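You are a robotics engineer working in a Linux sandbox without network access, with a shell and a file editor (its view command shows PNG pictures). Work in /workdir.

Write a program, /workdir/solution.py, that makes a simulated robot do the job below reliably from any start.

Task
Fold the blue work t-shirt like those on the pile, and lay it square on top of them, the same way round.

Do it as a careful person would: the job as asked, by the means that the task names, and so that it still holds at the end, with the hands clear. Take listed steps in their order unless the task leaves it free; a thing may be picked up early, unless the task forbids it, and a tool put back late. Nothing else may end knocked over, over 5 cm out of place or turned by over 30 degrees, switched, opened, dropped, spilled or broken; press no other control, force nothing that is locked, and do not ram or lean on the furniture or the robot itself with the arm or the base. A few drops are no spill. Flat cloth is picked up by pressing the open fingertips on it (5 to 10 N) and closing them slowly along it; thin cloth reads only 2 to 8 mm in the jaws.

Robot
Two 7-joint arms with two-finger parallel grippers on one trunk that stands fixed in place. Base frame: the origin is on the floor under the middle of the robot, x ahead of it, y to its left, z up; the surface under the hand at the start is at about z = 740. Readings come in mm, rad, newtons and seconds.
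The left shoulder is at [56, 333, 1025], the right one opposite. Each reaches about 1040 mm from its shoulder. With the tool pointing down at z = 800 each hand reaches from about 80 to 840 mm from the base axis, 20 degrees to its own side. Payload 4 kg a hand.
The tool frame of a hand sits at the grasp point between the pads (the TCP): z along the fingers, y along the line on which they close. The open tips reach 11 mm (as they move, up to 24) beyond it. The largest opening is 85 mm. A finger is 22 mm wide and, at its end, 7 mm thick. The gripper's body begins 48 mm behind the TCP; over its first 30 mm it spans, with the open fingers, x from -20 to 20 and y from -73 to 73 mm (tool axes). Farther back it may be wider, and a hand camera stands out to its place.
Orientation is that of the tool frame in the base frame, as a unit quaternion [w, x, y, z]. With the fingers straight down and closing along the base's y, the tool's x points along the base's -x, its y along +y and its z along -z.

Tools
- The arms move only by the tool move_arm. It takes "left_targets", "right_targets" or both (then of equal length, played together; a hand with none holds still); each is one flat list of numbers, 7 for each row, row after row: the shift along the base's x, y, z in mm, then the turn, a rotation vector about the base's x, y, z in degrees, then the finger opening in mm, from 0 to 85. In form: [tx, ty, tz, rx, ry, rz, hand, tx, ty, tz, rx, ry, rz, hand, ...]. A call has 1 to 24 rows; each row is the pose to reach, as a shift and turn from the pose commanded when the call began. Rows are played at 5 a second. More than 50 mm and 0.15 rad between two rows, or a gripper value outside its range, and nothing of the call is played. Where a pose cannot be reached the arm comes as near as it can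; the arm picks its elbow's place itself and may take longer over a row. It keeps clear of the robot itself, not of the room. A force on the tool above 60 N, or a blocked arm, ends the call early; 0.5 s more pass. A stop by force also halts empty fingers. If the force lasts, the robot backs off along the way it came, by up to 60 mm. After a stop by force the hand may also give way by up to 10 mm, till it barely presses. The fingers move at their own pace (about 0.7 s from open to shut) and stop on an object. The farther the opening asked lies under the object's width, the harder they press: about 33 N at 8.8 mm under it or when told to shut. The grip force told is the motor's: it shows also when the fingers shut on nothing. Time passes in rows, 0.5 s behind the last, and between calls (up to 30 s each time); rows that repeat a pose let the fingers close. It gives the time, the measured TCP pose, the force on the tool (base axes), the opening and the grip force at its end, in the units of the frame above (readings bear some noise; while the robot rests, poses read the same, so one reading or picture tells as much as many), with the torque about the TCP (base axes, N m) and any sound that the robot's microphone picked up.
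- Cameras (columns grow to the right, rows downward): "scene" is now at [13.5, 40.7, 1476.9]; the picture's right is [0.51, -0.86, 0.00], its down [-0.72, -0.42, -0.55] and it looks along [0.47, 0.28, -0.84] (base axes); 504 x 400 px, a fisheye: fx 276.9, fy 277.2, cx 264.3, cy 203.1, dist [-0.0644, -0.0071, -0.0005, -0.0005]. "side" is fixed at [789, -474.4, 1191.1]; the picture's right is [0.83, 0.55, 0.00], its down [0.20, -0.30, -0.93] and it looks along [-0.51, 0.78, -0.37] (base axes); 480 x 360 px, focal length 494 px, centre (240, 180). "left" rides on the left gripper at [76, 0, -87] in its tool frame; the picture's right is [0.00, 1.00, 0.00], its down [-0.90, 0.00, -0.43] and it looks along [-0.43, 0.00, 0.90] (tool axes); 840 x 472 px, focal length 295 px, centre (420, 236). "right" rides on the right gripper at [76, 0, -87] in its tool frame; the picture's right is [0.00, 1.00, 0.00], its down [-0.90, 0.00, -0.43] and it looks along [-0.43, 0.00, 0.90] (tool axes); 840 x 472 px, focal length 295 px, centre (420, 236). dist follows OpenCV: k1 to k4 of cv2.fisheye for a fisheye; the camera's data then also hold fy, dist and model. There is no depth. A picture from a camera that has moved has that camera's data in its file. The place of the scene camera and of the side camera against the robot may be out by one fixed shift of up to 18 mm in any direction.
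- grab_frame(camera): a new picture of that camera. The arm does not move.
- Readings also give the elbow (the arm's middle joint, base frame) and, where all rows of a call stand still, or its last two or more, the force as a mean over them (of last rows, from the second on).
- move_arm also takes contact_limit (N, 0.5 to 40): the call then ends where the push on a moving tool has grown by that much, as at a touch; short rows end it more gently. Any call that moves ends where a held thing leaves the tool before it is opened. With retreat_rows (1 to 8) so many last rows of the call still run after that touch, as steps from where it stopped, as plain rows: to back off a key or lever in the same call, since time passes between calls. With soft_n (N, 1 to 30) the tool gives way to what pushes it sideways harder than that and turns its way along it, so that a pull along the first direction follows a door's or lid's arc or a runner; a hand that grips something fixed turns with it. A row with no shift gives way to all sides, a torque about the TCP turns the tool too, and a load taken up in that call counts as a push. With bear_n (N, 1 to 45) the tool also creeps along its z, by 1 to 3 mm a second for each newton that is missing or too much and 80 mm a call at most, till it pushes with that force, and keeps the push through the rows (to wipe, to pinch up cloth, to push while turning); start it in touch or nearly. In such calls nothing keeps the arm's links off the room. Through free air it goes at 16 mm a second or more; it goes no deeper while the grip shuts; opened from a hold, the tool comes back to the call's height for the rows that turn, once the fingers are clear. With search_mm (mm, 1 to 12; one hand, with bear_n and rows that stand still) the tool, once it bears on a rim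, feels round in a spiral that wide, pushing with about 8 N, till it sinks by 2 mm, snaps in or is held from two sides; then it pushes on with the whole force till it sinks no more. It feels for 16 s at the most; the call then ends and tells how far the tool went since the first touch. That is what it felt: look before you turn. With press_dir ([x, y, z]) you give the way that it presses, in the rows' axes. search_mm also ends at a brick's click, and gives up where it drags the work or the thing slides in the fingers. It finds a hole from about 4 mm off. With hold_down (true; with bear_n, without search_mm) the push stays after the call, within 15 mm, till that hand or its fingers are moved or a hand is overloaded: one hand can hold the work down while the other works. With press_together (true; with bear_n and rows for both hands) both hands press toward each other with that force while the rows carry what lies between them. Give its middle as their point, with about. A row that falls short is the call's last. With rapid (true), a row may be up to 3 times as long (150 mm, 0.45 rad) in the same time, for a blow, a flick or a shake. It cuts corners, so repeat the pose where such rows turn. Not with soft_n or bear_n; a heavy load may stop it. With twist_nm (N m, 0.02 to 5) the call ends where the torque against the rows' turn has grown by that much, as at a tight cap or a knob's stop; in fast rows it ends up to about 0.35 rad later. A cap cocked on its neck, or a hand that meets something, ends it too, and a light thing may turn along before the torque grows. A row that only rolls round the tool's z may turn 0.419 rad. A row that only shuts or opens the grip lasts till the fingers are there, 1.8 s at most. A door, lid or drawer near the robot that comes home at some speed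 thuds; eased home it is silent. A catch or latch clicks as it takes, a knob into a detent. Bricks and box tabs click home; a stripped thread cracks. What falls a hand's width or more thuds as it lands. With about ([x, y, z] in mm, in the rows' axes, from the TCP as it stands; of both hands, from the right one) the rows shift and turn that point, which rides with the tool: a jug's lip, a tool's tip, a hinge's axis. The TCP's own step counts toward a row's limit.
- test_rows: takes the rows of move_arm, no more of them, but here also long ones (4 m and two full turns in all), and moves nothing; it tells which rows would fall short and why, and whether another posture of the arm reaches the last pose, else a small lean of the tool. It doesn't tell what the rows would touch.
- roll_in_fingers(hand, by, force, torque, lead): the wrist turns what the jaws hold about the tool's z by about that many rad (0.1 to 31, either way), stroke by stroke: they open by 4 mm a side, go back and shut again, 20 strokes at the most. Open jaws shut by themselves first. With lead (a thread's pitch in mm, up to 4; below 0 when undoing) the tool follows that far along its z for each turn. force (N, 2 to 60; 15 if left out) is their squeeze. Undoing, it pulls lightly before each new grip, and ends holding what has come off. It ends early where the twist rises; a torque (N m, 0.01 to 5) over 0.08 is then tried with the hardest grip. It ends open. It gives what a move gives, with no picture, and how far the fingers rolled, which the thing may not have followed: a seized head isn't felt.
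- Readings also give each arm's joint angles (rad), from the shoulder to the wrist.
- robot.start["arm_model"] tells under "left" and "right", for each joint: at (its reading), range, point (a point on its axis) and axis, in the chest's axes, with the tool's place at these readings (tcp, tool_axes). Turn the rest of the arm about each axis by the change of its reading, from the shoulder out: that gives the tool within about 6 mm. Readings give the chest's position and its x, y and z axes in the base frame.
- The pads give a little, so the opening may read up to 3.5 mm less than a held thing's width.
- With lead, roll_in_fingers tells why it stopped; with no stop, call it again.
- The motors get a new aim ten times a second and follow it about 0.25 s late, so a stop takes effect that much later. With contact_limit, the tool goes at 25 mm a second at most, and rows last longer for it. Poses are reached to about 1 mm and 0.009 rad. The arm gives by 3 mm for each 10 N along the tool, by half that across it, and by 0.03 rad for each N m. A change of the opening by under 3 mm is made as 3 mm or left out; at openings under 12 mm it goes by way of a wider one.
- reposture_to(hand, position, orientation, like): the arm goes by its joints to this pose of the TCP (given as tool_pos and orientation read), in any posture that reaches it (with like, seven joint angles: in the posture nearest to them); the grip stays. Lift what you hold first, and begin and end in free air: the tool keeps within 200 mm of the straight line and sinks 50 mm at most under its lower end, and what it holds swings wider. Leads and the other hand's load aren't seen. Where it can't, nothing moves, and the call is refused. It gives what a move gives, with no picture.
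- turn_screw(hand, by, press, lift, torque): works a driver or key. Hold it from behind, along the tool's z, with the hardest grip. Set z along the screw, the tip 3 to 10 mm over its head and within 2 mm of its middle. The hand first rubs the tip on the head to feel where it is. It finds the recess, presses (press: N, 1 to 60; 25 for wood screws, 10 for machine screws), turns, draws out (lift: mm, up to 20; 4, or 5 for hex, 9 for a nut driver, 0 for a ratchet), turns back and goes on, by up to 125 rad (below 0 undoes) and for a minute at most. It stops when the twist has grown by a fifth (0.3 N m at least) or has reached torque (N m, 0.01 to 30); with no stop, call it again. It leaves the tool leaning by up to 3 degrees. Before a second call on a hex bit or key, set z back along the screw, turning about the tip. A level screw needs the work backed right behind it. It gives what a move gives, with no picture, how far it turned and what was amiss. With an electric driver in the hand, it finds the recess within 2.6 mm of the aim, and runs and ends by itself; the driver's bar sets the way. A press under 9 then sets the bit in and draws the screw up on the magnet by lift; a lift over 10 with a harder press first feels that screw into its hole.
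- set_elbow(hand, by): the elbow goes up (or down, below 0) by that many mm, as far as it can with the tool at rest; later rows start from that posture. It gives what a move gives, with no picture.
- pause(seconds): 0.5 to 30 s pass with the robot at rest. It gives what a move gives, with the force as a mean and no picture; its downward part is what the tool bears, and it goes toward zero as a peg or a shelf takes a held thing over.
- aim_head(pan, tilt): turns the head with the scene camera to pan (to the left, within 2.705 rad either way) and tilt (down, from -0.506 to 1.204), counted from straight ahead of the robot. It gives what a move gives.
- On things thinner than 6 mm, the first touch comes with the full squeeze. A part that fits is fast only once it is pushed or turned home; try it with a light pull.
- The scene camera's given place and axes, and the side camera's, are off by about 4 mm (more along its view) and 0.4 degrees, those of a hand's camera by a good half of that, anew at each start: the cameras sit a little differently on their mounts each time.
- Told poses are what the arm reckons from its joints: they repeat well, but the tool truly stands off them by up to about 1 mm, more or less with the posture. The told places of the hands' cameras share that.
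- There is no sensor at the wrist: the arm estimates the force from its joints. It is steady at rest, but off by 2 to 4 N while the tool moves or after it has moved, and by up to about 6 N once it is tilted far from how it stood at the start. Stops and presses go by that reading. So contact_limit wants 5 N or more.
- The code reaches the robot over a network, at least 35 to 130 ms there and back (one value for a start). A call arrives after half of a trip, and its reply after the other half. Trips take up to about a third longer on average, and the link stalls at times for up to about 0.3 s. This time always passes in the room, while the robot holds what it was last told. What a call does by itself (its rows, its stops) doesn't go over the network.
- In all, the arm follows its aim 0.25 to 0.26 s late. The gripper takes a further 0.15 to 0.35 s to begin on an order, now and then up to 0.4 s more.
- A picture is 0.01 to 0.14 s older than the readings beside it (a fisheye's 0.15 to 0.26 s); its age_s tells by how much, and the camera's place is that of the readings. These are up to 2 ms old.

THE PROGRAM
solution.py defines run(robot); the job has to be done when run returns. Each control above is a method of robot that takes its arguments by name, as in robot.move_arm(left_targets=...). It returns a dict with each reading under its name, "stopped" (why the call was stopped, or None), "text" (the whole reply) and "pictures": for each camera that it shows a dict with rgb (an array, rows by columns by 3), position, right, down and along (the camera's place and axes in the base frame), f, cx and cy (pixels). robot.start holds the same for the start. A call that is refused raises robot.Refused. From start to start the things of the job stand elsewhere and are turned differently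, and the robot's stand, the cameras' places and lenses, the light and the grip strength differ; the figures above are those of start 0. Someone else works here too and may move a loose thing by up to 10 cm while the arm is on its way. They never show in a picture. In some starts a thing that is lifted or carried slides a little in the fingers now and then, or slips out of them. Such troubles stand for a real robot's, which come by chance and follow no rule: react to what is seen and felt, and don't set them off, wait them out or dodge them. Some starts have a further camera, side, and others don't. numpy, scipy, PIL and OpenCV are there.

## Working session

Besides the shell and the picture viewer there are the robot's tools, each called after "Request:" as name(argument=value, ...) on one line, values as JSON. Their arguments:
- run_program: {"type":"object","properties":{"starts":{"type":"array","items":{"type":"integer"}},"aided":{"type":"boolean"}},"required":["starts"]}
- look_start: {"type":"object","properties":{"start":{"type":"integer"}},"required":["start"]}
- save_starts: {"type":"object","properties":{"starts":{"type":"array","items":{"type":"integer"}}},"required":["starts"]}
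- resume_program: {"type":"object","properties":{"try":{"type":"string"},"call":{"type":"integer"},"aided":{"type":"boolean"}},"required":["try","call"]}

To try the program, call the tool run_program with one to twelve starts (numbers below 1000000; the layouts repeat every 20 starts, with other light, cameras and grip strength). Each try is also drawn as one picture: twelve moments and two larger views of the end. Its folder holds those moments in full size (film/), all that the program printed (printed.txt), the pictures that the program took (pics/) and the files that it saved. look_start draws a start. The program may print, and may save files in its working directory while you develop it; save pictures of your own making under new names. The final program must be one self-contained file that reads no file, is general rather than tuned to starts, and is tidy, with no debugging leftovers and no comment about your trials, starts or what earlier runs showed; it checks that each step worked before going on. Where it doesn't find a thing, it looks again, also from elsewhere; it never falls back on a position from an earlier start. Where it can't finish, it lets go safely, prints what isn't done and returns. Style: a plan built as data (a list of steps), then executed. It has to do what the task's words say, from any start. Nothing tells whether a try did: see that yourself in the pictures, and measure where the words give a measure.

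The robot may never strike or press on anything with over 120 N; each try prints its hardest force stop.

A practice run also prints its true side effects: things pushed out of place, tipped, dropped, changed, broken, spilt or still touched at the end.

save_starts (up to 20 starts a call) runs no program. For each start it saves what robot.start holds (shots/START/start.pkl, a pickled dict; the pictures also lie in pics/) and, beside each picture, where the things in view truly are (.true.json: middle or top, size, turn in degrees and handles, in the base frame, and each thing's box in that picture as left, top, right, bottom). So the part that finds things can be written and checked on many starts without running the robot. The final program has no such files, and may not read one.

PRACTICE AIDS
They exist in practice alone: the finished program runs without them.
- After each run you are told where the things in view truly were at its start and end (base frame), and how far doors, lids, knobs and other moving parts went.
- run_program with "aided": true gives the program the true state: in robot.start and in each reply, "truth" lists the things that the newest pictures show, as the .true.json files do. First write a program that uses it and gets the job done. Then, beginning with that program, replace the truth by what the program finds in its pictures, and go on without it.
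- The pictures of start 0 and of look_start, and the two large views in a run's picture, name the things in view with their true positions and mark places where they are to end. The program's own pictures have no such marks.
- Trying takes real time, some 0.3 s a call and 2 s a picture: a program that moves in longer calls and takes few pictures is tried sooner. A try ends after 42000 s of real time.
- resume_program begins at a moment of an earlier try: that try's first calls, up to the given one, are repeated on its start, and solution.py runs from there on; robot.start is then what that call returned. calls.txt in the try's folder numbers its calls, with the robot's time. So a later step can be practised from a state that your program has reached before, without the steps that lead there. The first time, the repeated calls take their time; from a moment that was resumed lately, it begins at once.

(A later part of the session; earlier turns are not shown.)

```bash
cd /workdir; cp old/solution_048.py solution.py; for k in 15 95 115; do echo "=== $k"; grep -E "##|out of reach|Trace" runs/049_start$k/log.txt | sed -E 's/^[0-9]+ (\[[a-z_.]+\]).*(left|right) hand out of reach, approached as far as the arm can/   !! \1 \2/; s/ l \[.*//' | grep -vE "## (arch|taut) gap \[[0-3]\.[0-9], [0-3]\." | cut -c1-170; done
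```

```text
=== 15
## case 258 -305 -6 88
  ## look gap [1.4, 0.8] elbow r [19.9, -352.0, 1442.9] J [0.4, -0.1, 0.4, 1.4, 0.0, 1.4, 0.0]
  ## down gap [1.0, 0.9] elbow r [225.0, -509.0, 1368.0] J [-0.8, 0.6, 0.1, 2.5, -0.9, 0.5, 0.2]
## case 235 -330 -3 95
  ## look gap [1.8, 0.2] elbow r [20.0, -333.2, 1444.1] J [-0.1, -0.1, 0.1, 1.4, -0.1, 1.4, 0.2]
  ## down gap [1.2, 0.9] elbow r [163.1, -535.9, 1377.1] J [-1.1, 0.6, -0.2, 2.5, -0.4, 0.4, -0.2]
## case 250 -350 -5 86
  ## look gap [1.3, 1.2] elbow r [30.9, -330.0, 1444.9] J [-0.2, -0.1, 0.1, 1.4, -0.1, 1.4, 0.2]
  ## down gap [0.3, 0.9] elbow r [155.1, -539.0, 1377.0] J [-1.1, 0.6, -0.2, 2.5, -0.5, 0.3, -0.2]
## case 235 -385 -3 95
   !! [test.look] left: row 19 (row 19: joint 1 at its end (1 is at the shoulder); short by 10.0 mm and 0.017 rad)
  ## look gap [0.4, 0.7] elbow r [39.0, -330.0, 1445.2] J [-0.3, -0.1, 0.1, 1.3, -0.2, 1.4, 0.4]
  ## down gap [1.0, 0.8] elbow r [149.0, -525.9, 1386.8] J [-1.1, 0.5, -0.1, 2.5, -0.4, 0.3, -0.2]
## case 300 -200 0 92
  ## look gap [1.1, 0.9] elbow r [34.9, -338.1, 1445.1] J [0.1, -0.1, -0.2, 1.3, 0.1, 1.4, -0.3]
  ## down gap [0.9, 0.3] elbow r [224.9, -180.0, 1382.2] J [0.8, 0.6, 0.4, 2.5, 0.3, 0.2, -2.4]
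## case 285 -230 3 88
  ## look gap [0.8, 0.4] elbow r [26.0, -342.0, 1443.9] J [0.2, -0.1, 0.0, 1.4, 0.1, 1.4, -0.2]
  ## down gap [1.1, 1.6] elbow r [236.9, -502.2, 1365.1] J [-0.7, 0.6, -0.3, 2.5, -0.6, 0.3, -0.3]
## case 300 -300 0 88
  ## look gap [0.4, 0.7] elbow r [19.2, -332.0, 1443.9] J [-0.1, -0.1, 0.0, 1.4, -0.0, 1.4, 0.1]
  ## down gap [1.0, 0.4] elbow r [216.0, -484.0, 1384.0] J [-0.8, 0.6, -0.3, 2.5, -0.4, 0.2, -0.6]
## case 245 -10 -5 86
   !! [test.look] left: row 12 (row 12: joint 1 at its end (1 is at the shoulder); short by 13.0 mm and 0.017 rad)
  ## look gap [0.6, 1.0] elbow r [143.9, -301.1, 1436.0] J [0.4, 0.2, -0.6, 1.1, 0.5, 1.6, -0.9]
  ## down gap [0.4, 1.0] elbow r [175.0, -151.2, 1388.0] J [1.0, 0.5, 0.0, 2.4, 0.3, 0.2, -3.0]
## case 235 -45 -3 95
  ## look gap [0.8, 0.7] elbow r [99.9, -301.0, 1443.0] J [0.7, 0.1, 0.0, 1.2, 0.3, 1.5, -0.7]
  ## down gap [1.0, 1.2] elbow r [155.0, -148.1, 1392.0] J [1.1, 0.5, 0.2, 2.5, 0.1, 0.2, -2.7]
## case 300 -20 0 90
  ## look gap [1.1, 1.3] elbow r [113.9, -286.1, 1440.2] J [0.8, 0.2, -0.0, 1.1, 0.3, 1.5, -0.7]
  ## down gap [0.7, 1.6] elbow r [198.0, -157.2, 1383.0] J [0.9, 0.6, 0.2, 2.3, -0.1, 0.2, -2.2]
## case 320 -170 0 90
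  ## look gap [1.3, 1.5] elbow r [48.0, -345.0, 1445.1] J [0.6, -0.0, 0.2, 1.3, 0.2, 1.4, -0.4]
  ## down gap [0.8, 1.5] elbow r [231.1, -206.8, 1389.0] J [0.7, 0.5, 0.3, 2.5, -0.2, 0.1, -1.7]
## case 320 140 4 90
  ## look gap [0.5, 0.4] elbow r [182.0, -181.0, 1399.0] J [0.9, 0.5, -0.2, 0.7, 0.5, 1.7, -0.9]
  ## down gap [0.8, 0.6] elbow r [208.8, -101.1, 1343.8] J [1.0, 0.7, 0.0, 1.9, 0.1, 0.5, -2.6]
=== 95
## case 258 -305 -6 88
  ## look gap [1.3, 0.5] elbow r [22.1, -344.9, 1443.8] J [0.2, -0.1, 0.3, 1.4, -0.0, 1.4, 0.1]
  ## unwound gap [1.3, 0.0] elbow r [19.9, -311.0, 1443.1] J [-0.6, -0.1, -0.4, 1.4, -0.1, 1.4, 0.2]
  ## down gap [1.1, 0.5] elbow r [129.9, -586.9, 1351.1] J [-1.3, 0.7, -0.5, 2.5, -0.1, 0.3, -0.6]
## case 235 -330 -3 95
  ## look gap [0.5, 1.1] elbow r [23.9, -332.1, 1443.9] J [-0.1, -0.1, 0.1, 1.4, -0.1, 1.4, 0.2]
  ## unwound gap [0.6, 0.0] elbow r [29.9, -294.1, 1442.9] J [-1.0, -0.1, -0.7, 1.4, -0.2, 1.4, 0.3]
  ## down gap [1.4, 0.2] elbow r [111.2, -576.1, 1362.1] J [-1.3, 0.6, -0.5, 2.5, 0.1, 0.3, -0.7]
## case 250 -350 -5 86
  ## look gap [1.1, 0.6] elbow r [29.0, -329.0, 1444.1] J [-0.2, -0.1, 0.1, 1.4, -0.1, 1.4, 0.3]
  ## unwound gap [1.2, 0.0] elbow r [32.9, -300.9, 1443.8] J [-1.0, -0.1, -0.6, 1.4, -0.2, 1.4, 0.4]
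  ## down gap [0.1, 1.6] elbow r [118.0, -569.0, 1366.9] J [-1.3, 0.6, -0.5, 2.5, -0.0, 0.3, -0.7]
## case 235 -385 -3 95
   !! [test.look] left: row 19 (row 19: joint 1 at its end (1 is at the shoulder); short by 10.0 mm and 0.017 rad)
  ## look gap [0.3, 0.5] elbow r [40.0, -330.0, 1445.0] J [-0.3, -0.0, 0.1, 1.3, -0.2, 1.4, 0.4]
  ## unwound gap [0.1, 0.0] elbow r [41.9, -317.0, 1445.0] J [-0.9, -0.0, -0.5, 1.3, -0.2, 1.4, 0.4]
  ## down gap [0.4, 0.8] elbow r [122.0, -545.0, 1380.9] J [-1.3, 0.6, -0.3, 2.5, -0.1, 0.3, -0.6]
## case 300 -200 0 92
  ## look gap [1.5, 1.1] elbow r [34.0, -338.0, 1445.0] J [0.1, -0.1, -0.2, 1.4, 0.1, 1.4, -0.3]
  ## unwound gap [1.5, 0.0] elbow r [25.0, -316.8, 1444.0] J [-0.5, -0.1, -0.7, 1.4, 0.0, 1.4, -0.2]
  ## down gap [0.6, 0.6] elbow r [238.1, -206.1, 1384.8] J [0.6, 0.5, 0.2, 2.5, 0.7, 0.2, -2.8]
## case 285 -230 3 88
  ## look gap [1.0, 0.8] elbow r [27.0, -341.8, 1444.1] J [0.2, -0.1, 0.0, 1.4, 0.1, 1.4, -0.2]
  ## unwound gap [1.0, 0.0] elbow r [21.9, -320.9, 1444.1] J [-0.4, -0.1, -0.5, 1.4, 0.0, 1.4, -0.1]
  ## down gap [0.5, 0.9] elbow r [219.1, -541.8, 1351.9] J [-0.9, 0.7, -0.6, 2.5, -0.1, 0.2, -0.9]
## case 300 -300 0 88
  ## look gap [1.6, 1.0] elbow r [22.0, -334.1, 1443.9] J [-0.0, -0.1, 0.0, 1.4, -0.0, 1.4, 0.1]
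  ## unwound gap [1.6, 0.0] elbow r [20.0, -311.0, 1442.9] J [-0.6, -0.1, -0.4, 1.4, -0.1, 1.4, 0.1]
  ## down gap [0.5, 0.9] elbow r [206.9, -501.1, 1380.0] J [-0.8, 0.6, -0.4, 2.5, -0.1, 0.2, -0.9]
## case 245 -10 -5 86
   !! [test.look] left: row 12 (row 12: joint 1 at its end (1 is at the shoulder); short by 10.0 mm and 0.017 rad)
  ## look gap [0.4, 0.6] elbow r [148.1, -302.0, 1434.9] J [0.4, 0.2, -0.6, 1.1, 0.5, 1.6, -0.9]
  ## unwound gap [0.3, 0.0] elbow r [52.9, -182.0, 1418.9] J [-1.6, -0.3, -1.9, 1.1, -0.2, 1.5, -0.4]
  ## down gap [1.3, 0.9] elbow r [38.0, -54.1, 1342.1] J [-1.5, -0.7, -2.2, 2.4, -1.2, 0.5, -1.4]
## case 235 -45 -3 95
  ## look gap [1.1, 0.9] elbow r [103.0, -298.9, 1441.8] J [0.7, 0.1, -0.0, 1.2, 0.3, 1.5, -0.7]
  ## unwound gap [0.8, 0.0] elbow r [38.0, -166.9, 1411.9] J [-1.5, -0.4, -1.6, 1.1, -0.3, 1.5, -0.2]
  ## down gap [0.8, 0.9] elbow r [39.0, -53.0, 1342.1] J [-1.6, -0.7, -2.2, 2.5, -1.2, 0.5, -1.2]
## case 300 -20 0 90
  ## look gap [0.9, 1.1] elbow r [114.0, -285.0, 1439.9] J [0.8, 0.2, -0.0, 1.1, 0.3, 1.5, -0.7]
  ## unwound gap [0.9, 0.0] elbow r [46.7, -185.1, 1420.0] J [-1.6, -0.3, -1.8, 1.1, -0.2, 1.5, -0.4]
  ## down gap [1.2, 1.0] elbow r [59.9, -0.1, 1286.0] J [-1.6, -0.9, -1.9, 2.3, -1.3, 0.8, -1.0]
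## case 320 -170 0 90
  ## look gap [1.2, 2.1] elbow r [47.8, -344.8, 1445.1] J [0.6, -0.0, 0.2, 1.3, 0.2, 1.4, -0.4]
  ## unwound gap [1.2, 0.0] elbow r [39.1, -328.7, 1445.1] J [-0.4, -0.0, -0.7, 1.3, 0.1, 1.4, -0.3]
  ## down gap [1.1, 0.9] elbow r [243.0, -233.9, 1391.0] J [0.5, 0.5, 0.1, 2.5, 0.6, 0.1, -2.5]
## case 320 140 4 90
  ## look gap [1.0, 0.4] elbow r [201.2, -185.1, 1393.9] J [0.8, 0.5, -0.4, 0.6, 0.7, 1.8, -1.0]
  ## unwound gap [0.9, 0.0] elbow r [100.1, -85.9, 1365.0] J [-1.8, -0.6, -1.9, 0.7, -0.4, 1.7, -0.5]
  ## down gap [1.0, 0.9] elbow r [47.1, 12.9, 1267.9] J [-1.6, -0.9, -2.1, 1.8, -1.0, 0.9, -1.6]
=== 115
## case 258 -305 -6 88
  ## look gap [0.6, 0.6] elbow r [20.1, -364.1, 1442.1] J [0.6, -0.1, 0.5, 1.4, 0.1, 1.4, -0.0]
  ## unwound gap [0.5, 0.0] elbow r [19.1, -325.9, 1444.0] J [-0.2, -0.1, -0.1, 1.4, -0.1, 1.4, 0.1]
  ## down gap [1.4, 0.7] elbow r [150.8, -567.0, 1360.1] J [-1.2, 0.7, -0.4, 2.5, -0.4, 0.4, -0.4]
## case 235 -330 -3 95
  ## look gap [2.1, 0.7] elbow r [25.0, -331.0, 1444.0] J [-0.1, -0.1, 0.1, 1.4, -0.1, 1.4, 0.2]
  ## unwound gap [2.1, 0.0] elbow r [24.9, -321.0, 1444.1] J [-0.4, -0.1, -0.2, 1.4, -0.1, 1.4, 0.2]
  ## down gap [1.0, 0.5] elbow r [136.0, -556.1, 1371.1] J [-1.2, 0.6, -0.4, 2.5, -0.2, 0.3, -0.4]
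## case 250 -350 -5 86
  ## look gap [1.9, 0.5] elbow r [29.0, -329.2, 1443.9] J [-0.2, -0.1, 0.1, 1.4, -0.1, 1.4, 0.3]
  ## unwound gap [1.9, 0.0] elbow r [28.0, -326.1, 1444.1] J [-0.3, -0.1, -0.0, 1.4, -0.1, 1.4, 0.3]
  ## down gap [0.9, 0.8] elbow r [139.1, -549.9, 1375.1] J [-1.2, 0.6, -0.3, 2.5, -0.3, 0.3, -0.4]
## case 235 -385 -3 95
   !! [test.look] left: row 19 (row 19: joint 1 at its end (1 is at the shoulder); short by 10.0 mm and 0.0 rad)
  ## look gap [0.4, 1.5] elbow r [39.0, -329.1, 1445.0] J [-0.3, -0.0, 0.1, 1.3, -0.2, 1.4, 0.4]
  ## unwound gap [0.2, 0.0] elbow r [40.1, -323.9, 1444.9] J [-0.5, -0.0, -0.1, 1.3, -0.2, 1.4, 0.4]
  ## down gap [0.8, 0.4] elbow r [141.0, -530.1, 1385.9] J [-1.2, 0.5, -0.2, 2.5, -0.3, 0.3, -0.3]
## case 300 -200 0 92
  ## look gap [0.7, 0.5] elbow r [30.0, -336.9, 1444.0] J [0.1, -0.1, -0.2, 1.4, 0.1, 1.4, -0.3]
  ## unwound gap [0.7, 0.0] elbow r [28.8, -333.1, 1444.2] J [-0.1, -0.1, -0.3, 1.4, 0.1, 1.4, -0.3]
  ## down gap [1.3, 0.4] elbow r [229.0, -188.1, 1383.1] J [0.7, 0.5, 0.3, 2.5, 0.4, 0.2, -2.6]
## case 285 -230 3 88
  ## look gap [0.4, 0.6] elbow r [27.0, -342.1, 1443.9] J [0.2, -0.1, 0.0, 1.4, 0.1, 1.4, -0.2]
  ## unwound gap [0.4, 0.0] elbow r [25.1, -335.8, 1443.9] J [0.0, -0.1, -0.1, 1.4, 0.1, 1.4, -0.2]
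  ## down gap [0.2, 0.7] elbow r [225.0, -526.0, 1357.9] J [-0.8, 0.7, -0.5, 2.5, -0.3, 0.3, -0.7]
## case 300 -300 0 88
  ## look gap [0.6, 1.3] elbow r [20.0, -333.1, 1443.9] J [-0.1, -0.1, 0.0, 1.4, -0.0, 1.4, 0.1]
  ## unwound gap [0.6, 0.0] elbow r [18.8, -327.0, 1444.0] J [-0.2, -0.1, -0.1, 1.4, -0.1, 1.4, 0.1]
  ## down gap [0.9, 0.9] elbow r [212.0, -491.9, 1382.0] J [-0.8, 0.6, -0.4, 2.5, -0.2, 0.2, -0.8]
## case 245 -10 -5 86
   !! [test.look] left: row 12 (row 12: joint 1 at its end (1 is at the shoulder); short by 10.0 mm and 0.017 rad)
  ## look gap [0.5, 1.1] elbow r [144.8, -301.1, 1436.1] J [0.4, 0.2, -0.6, 1.1, 0.5, 1.6, -0.9]
  ## unwound gap [0.4, 0.0] elbow r [152.9, -307.0, 1434.9] J [0.3, 0.2, -0.7, 1.1, 0.6, 1.6, -0.9]
  ## down gap [1.0, 0.3] elbow r [174.9, -152.1, 1388.2] J [1.0, 0.5, 0.0, 2.4, 0.3, 0.2, -3.0]
## case 235 -45 -3 95
  ## look gap [0.7, 0.5] elbow r [98.9, -301.8, 1443.0] J [0.7, 0.1, 0.0, 1.2, 0.3, 1.5, -0.7]
  ## unwound gap [0.8, 0.0] elbow r [124.9, -323.9, 1440.8] J [0.2, 0.2, -0.7, 1.2, 0.5, 1.5, -0.8]
  ## down gap [0.9, 0.6] elbow r [170.2, -158.2, 1393.0] J [1.0, 0.5, 0.1, 2.5, 0.4, 0.2, -3.0]
## case 300 -20 0 90
  ## look gap [0.4, 0.8] elbow r [113.0, -285.9, 1440.0] J [0.8, 0.2, -0.0, 1.1, 0.3, 1.5, -0.7]
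  ## unwound gap [0.4, 0.0] elbow r [147.0, -313.8, 1436.1] J [0.3, 0.2, -0.7, 1.1, 0.5, 1.6, -0.9]
  ## down gap [1.4, 0.5] elbow r [224.2, -184.0, 1384.1] J [0.8, 0.6, -0.1, 2.3, 0.4, 0.2, -2.8]
## case 320 -170 0 90
  ## look gap [1.3, 0.6] elbow r [47.9, -344.9, 1445.0] J [0.6, -0.0, 0.2, 1.3, 0.2, 1.4, -0.4]
  ## unwound gap [1.3, 0.0] elbow r [40.9, -336.8, 1444.9] J [0.0, -0.0, -0.3, 1.3, 0.2, 1.4, -0.4]
  ## down gap [0.3, 0.6] elbow r [240.1, -228.9, 1392.0] J [0.5, 0.5, 0.2, 2.5, 0.4, 0.1, -2.4]
## case 320 140 4 90
  ## look gap [0.7, 1.0] elbow r [185.1, -180.0, 1398.0] J [0.9, 0.5, -0.2, 0.7, 0.5, 1.7, -0.9]
  ## unwound gap [0.5, 0.0] elbow r [99.1, -70.0, 1353.0] J [-1.8, -0.7, -1.7, 0.7, -0.6, 1.7, -0.4]
  ## down gap [0.4, 0.3] elbow r [4.8, 84.0, 976.1] J [-1.5, -1.7, -1.2, 1.8, -1.6, 1.9, -1.4]
   !! [test.carry] right: row 2 (row 2: the arm would meet the robot's body; short by 20.0 mm and 0.017 rad)
## TROUBLE an arm did not get through (63 mm short)
  ## stuck gap [0.0, 0.0] elbow r [8.8, 78.1, 936.1] J [-1.5, -1.8, -1.1, 1.9, -1.7, 2.0, -1.4]
```

```bash
cd /workdir; cmp solution.py old/solution_048.py && echo same; wc -l src/*.py; cat src/a_base.py
```

```text
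same
  318 src/a_base.py
  145 src/b_vision.py
  643 src/c_steps.py
   47 src/dev_tail.py
   13 src/t_survey.py
    1 src/variants.py
 1167 total
"""Fold the crumpled t-shirt like those on the pile and lay it on top of them.

The shirt is opened by its sleeves, laid out face down by its hem, folded in at
the sides and in half, turned on the table, and carried by its fold to the pile,
where it comes down face up.

Places are those of the fingertips in the base frame, in mm. Angles are in degrees.
"""
from collections import Counter, namedtuple
from contextlib import suppress

import cv2
import numpy as np
from scipy import ndimage, stats
from scipy.spatial.transform import Rotation, Slerp

HANDS = ("left", "right")
SIDE = {"left": 1, "right": -1}

# The robot.
SHOULDER = {"left": np.array([60.0, 330, 1025]), "right": np.array([60.0, -330, 1025])}
UPPER_ARM, FOREARM, HAND = 421.0, 314.0, 332.0
TIP = 22.0                  # from the TCP to the ends of nearly shut fingers
NEAREST_X = 230.0           # a hand works no closer to the trunk than this
EASY_POSTURE = [0, 0.4, 0, 1.4, 0, 1.3, 0]
RIGHT_ELBOW_OUT = [-1.0, 0.5, -1.0, 1.3, 0.3, 1.6, 0]
TOOL_DOWN = Rotation.from_quat([1, 0, 0, 0])
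NOMINAL_TABLE = 740.0
DOWN = [0, 0, -1]


class Trouble(Exception):
    """A step did not work. If back_to names an earlier step, the work goes on from there."""

    def __init__(self, why, back_to=None):
        super().__init__(why)
        self.back_to = back_to


# ------------------------------------------------------------------ geometry

def unit(vector):
    return np.asarray(vector, float) / np.linalg.norm(vector)


def heading(vector):
    return np.degrees(np.arctan2(vector[1], vector[0]))


def toward(angle):
    return np.array([np.cos(np.radians(angle)), np.sin(np.radians(angle))])


def wrapped(angle):
    return (angle + 180) % 360 - 180


def lifted(place, z):
    return np.array([place[0], place[1], z], float)


class Frame:
    """A place and a heading on the table: u runs along the heading, v to its left."""

    def __init__(self, origin, angle):
        self.origin, self.angle = np.array(origin[:2], float), angle
        self.u, self.v = toward(angle), toward(angle + 90)

    def at(self, u, v=0.0):
        return self.origin + np.multiply.outer(u, self.u) + np.multiply.outer(v, self.v)

    def local(self, points):
        return (np.asarray(points)[..., :2] - self.origin) @ np.c_[self.u, self.v]

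    def moved(self, u, v=0.0, turn=0.0):
        return Frame(self.at(u, v), self.angle + turn)

    def part_way(self, other, share):
        return Frame(self.origin + share * (other.origin - self.origin), self.angle + share * (other.angle - self.angle))


def shortening(opening):
    """How far the ends of the fingers fall short of TIP at an opening."""
    return 55 - np.sqrt(57 ** 2 - (opening / 2 - 5) ** 2)


def bearing(hand, place):
    return heading(np.asarray(place)[:2] - SHOULDER[hand][:2])


def distance(hand, place):
    return np.linalg.norm(np.asarray(place)[:2] - SHOULDER[hand][:2])


def needed_lean(hand, tip):
    """The least lean of the tool, away from the shoulder, that lets the arm reach the tip."""
    lean = np.radians(np.arange(-40, 112, 0.25))
    out = distance(hand, tip) - HAND * np.sin(lean)
    up = tip[2] - SHOULDER[hand][2] + HAND * np.cos(lean)
    span = np.hypot(out, up)
    opening = np.arccos(np.clip((span ** 2 + FOREARM ** 2 - UPPER_ARM ** 2) / (2 * span * FOREARM), -1, 1))
    wrist_bend = np.arctan2(up, out) - opening - lean + np.pi / 2
    cost = (0.05 * np.abs(np.degrees(lean)) + np.maximum(span - 700, 0) + np.maximum(300 - span, 0)
            + 300 * np.maximum(np.abs(wrist_bend) - 1.8, 0))
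    return np.degrees(lean[np.argmin(cost)])


def leaning(direction, lean):
    """The turn that swings a hanging tool's tip toward a heading."""
    return Rotation.from_rotvec(np.radians(lean) * lifted(toward(direction - 90), 0))


def natural_pose(hand, tip, yaw):
    """Fingers down, the camera toward yaw, leaning only as far as the reach asks.

    Where a hand comes close in front of the other arm's shoulder, its wrist stays farther out.
    """
    ahead = np.clip((-SIDE[hand] * tip[1] - 50) / 150, 0, 1) * np.clip(330 - tip[0], 0, 130)
    under_wrist = tip + np.array([ahead, 0, 0])
    return (leaning(180, np.degrees(ahead / HAND)) * leaning(bearing(hand, under_wrist), needed_lean(hand, under_wrist))
            * pitched(yaw, 0))


def pitched(yaw, pitch, tilt=0.0):
    """Pitch swings the tip toward yaw; tilt swings it to the left of that, along the line of closing."""
    angles = np.stack(np.broadcast_arrays(yaw, -pitch, tilt), -1)
    return Rotation.from_euler("ZYX", angles, degrees=True) * TOOL_DOWN


def clearance(pose):
    """How high the fingertips have to be for the gripper's body to stay off the table."""
    return np.abs(pose.as_matrix()[2]) @ [20, 73, -70] + 4


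def wrist_of(tip, pose):
    return tip - pose.apply([0, 0, HAND])


def level_pose(hand, tip, yaw, freedom, tilt=0.0, pitch=0.0, beside=()):
    """A pose near yaw and pitch that reaches the tip with both fingertips level but for the tilt, and its yaw.

    The wrist keeps away from that of a hand that stands beside it.
    """
    yaws, pitches = (grid.ravel() for grid in np.meshgrid(yaw + np.arange(-freedom, freedom + 1, 3.0),
                                                          np.arange(-60, 61, 1.0)))
    poses = pitched(yaws, pitches, tilt)
    wrists = wrist_of(tip, poses)
    span = np.linalg.norm(wrists - SHOULDER[hand], axis=-1)
    cost = (np.abs(pitches - pitch) + np.maximum(np.abs(pitches) - 25, 0) + 0.4 * np.abs(yaws - yaw)
            + 10 * np.maximum(span - 712, 0) + 10 * np.maximum(258 - span, 0))
    for other in beside:
        cost += np.maximum(155 - np.linalg.norm(wrists - wrist_of(other.tip, other.pose), axis=-1), 0)
    best = np.argmin(cost)
    return poses[best], yaws[best]


# -------------------------------------------------------------------- motion

# A waypoint; what is left out stays. Without a pose the tool takes its natural one.
Way = namedtuple("Way", "tip yaw opening pose", defaults=(None,) * 4)


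class Arms:
    """Moves the fingertips through waypoints and keeps track of what they hold."""

    def __init__(self, robot):
        self.robot, self.reading = robot, robot.start
        self.at = {}
        self.holding = set()
        for hand in HANDS:
            tip, pose = self.measured(hand)
            self.at[hand] = Way(tip, heading(pose.apply([1, 0, 0])), min(85.0, self.width(hand)), pose)

    def _call(self, control, **arguments):
        try:
            return getattr(self.robot, control)(**arguments)
        except self.robot.Refused as refusal:
            raise Trouble("the robot refused %s (%s)" % (control, refusal)) from refusal

    def measured(self, hand):
        w, x, y, z = self.reading[hand + "_orientation"]
        pose = Rotation.from_quat([x, y, z, w])
        return np.array(self.reading[hand + "_tool_pos"], float) + pose.apply([0, 0, TIP]), pose

    def width(self, hand):
        return self.reading[hand + "_grip_width"]

    def squeeze(self, hand):
        return self.reading[hand + "_finger_force"]

    def tip(self, hand):
        return self.at[hand].tip

    def shifted(self, hand, shift):
        return Way(self.tip(hand) + shift, pose=self.at[hand].pose)

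    def raised(self, hand, by):
        return Way(self.tip(hand) + [0, 0, by])

    def _take_measured(self, hand):
        tip, pose = self.measured(hand)
        self.at[hand] = self.at[hand]._replace(tip=tip, pose=pose)

    @staticmethod
    def _leg(hand, start, way, shares):
        """Points on the way from one waypoint to the next: tips, yaws, openings and poses."""
        end = [old if new is None else new for old, new in zip(start[:3], way[:3])]
        tips, yaws, openings = (old + np.multiply.outer(shares, np.subtract(new, old)) for old, new in zip(start, end))
        natural = Rotation.concatenate([natural_pose(hand, tip, yaw) for tip, yaw in zip(tips, yaws)])
        first = (start.pose * natural[0].inv()).as_rotvec()
        last = np.zeros(3) if way.pose is None else (way.pose * natural[-1].inv()).as_rotvec()
        return Way(tips, yaws, openings, Rotation.from_rotvec(first + np.outer(shares, last - first)) * natural)

    def _rows(self, ways, step):
        """Cuts the hands' ways into rows of equal number, none longer than step."""
        rows = {hand: [self.at[hand]] for hand in ways}
        shares = np.linspace(0, 1, 25)
        for i in range(max(map(len, ways.values()))):
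            legs = {hand: self._leg(hand, rows[hand][-1], way[min(i, len(way) - 1)], shares) for hand, way in ways.items()}
            effort = np.full(len(shares) - 1, 1e-6)
            for tips, _, _, poses in legs.values():
                effort = np.max([effort, (poses[1:] * poses[:-1].inv()).magnitude() / 0.13,
                                 np.linalg.norm(np.diff(tips - poses.apply([0, 0, TIP]), axis=0), axis=1) / step], axis=0)
            done = np.r_[0, np.cumsum(effort)]
            count = max(1, int(np.ceil(done[-1] - 1e-3)))
            cuts = np.interp(np.arange(1, count + 1) / count * done[-1], done, shares)
            for hand, leg in legs.items():
                for share, pose in zip(cuts, Slerp(shares, leg.pose)(cuts)):
                    rows[hand].append(Way(*(part[0] + share * (part[-1] - part[0]) for part in leg[:3]), pose))
        return {hand: way[1:] for hand, way in rows.items()}

    def _targets(self, hand, ways):
        now = self.at[hand]
        origin = now.tip - now.pose.apply([0, 0, TIP])
        numbers = [np.r_[way.tip - way.pose.apply([0, 0, TIP]) - origin,
                         (way.pose * now.pose.inv()).as_rotvec(degrees=True),
                         np.clip(way.opening, 0, 85)] for way in ways]
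        return np.round(numbers, 3).ravel().tolist()

    def _play(self, rows, **options):
        self.reading = self._call("move_arm", **options,
                                  **{hand + "_targets": self._targets(hand, ways) for hand, ways in rows.items()})
        stopped = self.reading["stopped"]
        gaps = np.max([[np.linalg.norm(self.measured(hand)[0] - way.tip) for way in ways]
                       for hand, ways in rows.items()], axis=0)
        for hand, ways in rows.items():
            self.at[hand] = ways[np.argmin(gaps) if stopped else -1]
            if stopped or "bear_n" in options or gaps[-1] > 12:
                self._take_measured(hand)
        lost = {hand for hand in self.holding if self.width(hand) < 0.4}
        if lost:
            self.holding -= lost
            raise Trouble("the cloth slipped from the %s hand" % " and the ".join(sorted(lost)))
        if stopped and "left the tool" in stopped:      # only cloth that clung to the fingers has come off
            return self.move({hand: ways[np.argmin(gaps):] for hand, ways in rows.items()}, **options)
        if "contact_limit" not in options and (stopped or gaps[-1] > 40):
            raise Trouble("an arm did not get through (%s)" % (stopped or "%.0f mm short" % gaps[-1]))
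        return bool(stopped)

    def move(self, ways, step=45.0, rest=0, **options):
        """Plays the hands' waypoints together. Tells whether a touch ended the move."""
        rows = self._rows({hand: way if isinstance(way, list) else [way] for hand, way in ways.items()}, step)
        rows = {hand: way + way[-1:] * rest for hand, way in rows.items()}
        return any(self._play({hand: way[i:i + 24] for hand, way in rows.items()}, **options)
                   for i in range(0, max(map(len, rows.values())), 24))

    def set_fingers(self, hands, opening, **options):
        if opening > 0:
            self.holding -= set(hands)
        self._play({hand: [self.at[hand]._replace(opening=opening)] for hand in hands}, **options)

    def press(self, hands, force):
        """Lets fingertips that are close over a surface sink till they bear on it."""
        self._play({hand: [self.at[hand]] * 3 for hand in hands}, bear_n=force, press_dir=DOWN)

    def shut_slowly(self, hands, force):
        """Shuts the pressing fingers along the surface; the hand rises as they grow longer."""
        rows = {}
        for hand in hands:
            now = self.at[hand]
            rows[hand] = [now._replace(opening=opening, tip=now.tip + [0, 0, shortening(now.opening) - shortening(opening)])
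                          for opening in now.opening * np.array([0.8, 0.6, 0.4, 0.2, 0, 0])]
        self._play(rows, bear_n=force, press_dir=DOWN)
        if any(self.width(hand) > 11 for hand in hands):
            self._play({hand: [self.at[hand]] * 2 for hand in hands}, bear_n=force, press_dir=DOWN)

    def touch_down(self, hand, lowest):
        """Lowers the hand till it touches. Tells whether it did."""
        return self.move({hand: self.shifted(hand, [0, 0, lowest - self.tip(hand)[2]])}, step=10, contact_limit=5)

    def unwind(self, hand, way, posture=EASY_POSTURE):
        """Brings an empty hand to a waypoint by its joints, as near to a posture as it can."""
        pose = natural_pose(hand, way.tip, way.yaw) if way.pose is None else way.pose
        x, y, z, w = pose.as_quat().tolist()
        self.reading = self._call("reposture_to", hand=hand, position=(way.tip - pose.apply([0, 0, TIP])).tolist(),
                                  orientation=[w, x, y, z], like=posture)
        self.at[hand] = self.at[hand]._replace(yaw=way.yaw)
        self._take_measured(hand)

    def is_wound_up(self, hand):
        joints = self.reading[hand + "_joint angles"]
        return max(abs(joints[0]), abs(joints[2]), abs(joints[4])) > 2 or joints[1] < -0.6

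    def picture(self, camera):
        return self._call("grab_frame", camera=camera)["pictures"][camera]


def parked(hand):
    return Way(lifted(SHOULDER[hand][:2] + 430 * toward(40 * SIDE[hand]), 1100), 0)


def looking(y, pitch):
    """The right hand high over the table, with its camera facing down."""
    pose = pitched(0, pitch)
    wrist = SHOULDER["right"] + [260, np.clip(y - SHOULDER["right"][1], -400, 400), 505]
    return Way(wrist + pose.apply([0, 0, HAND]), 0, 85, pose)
```

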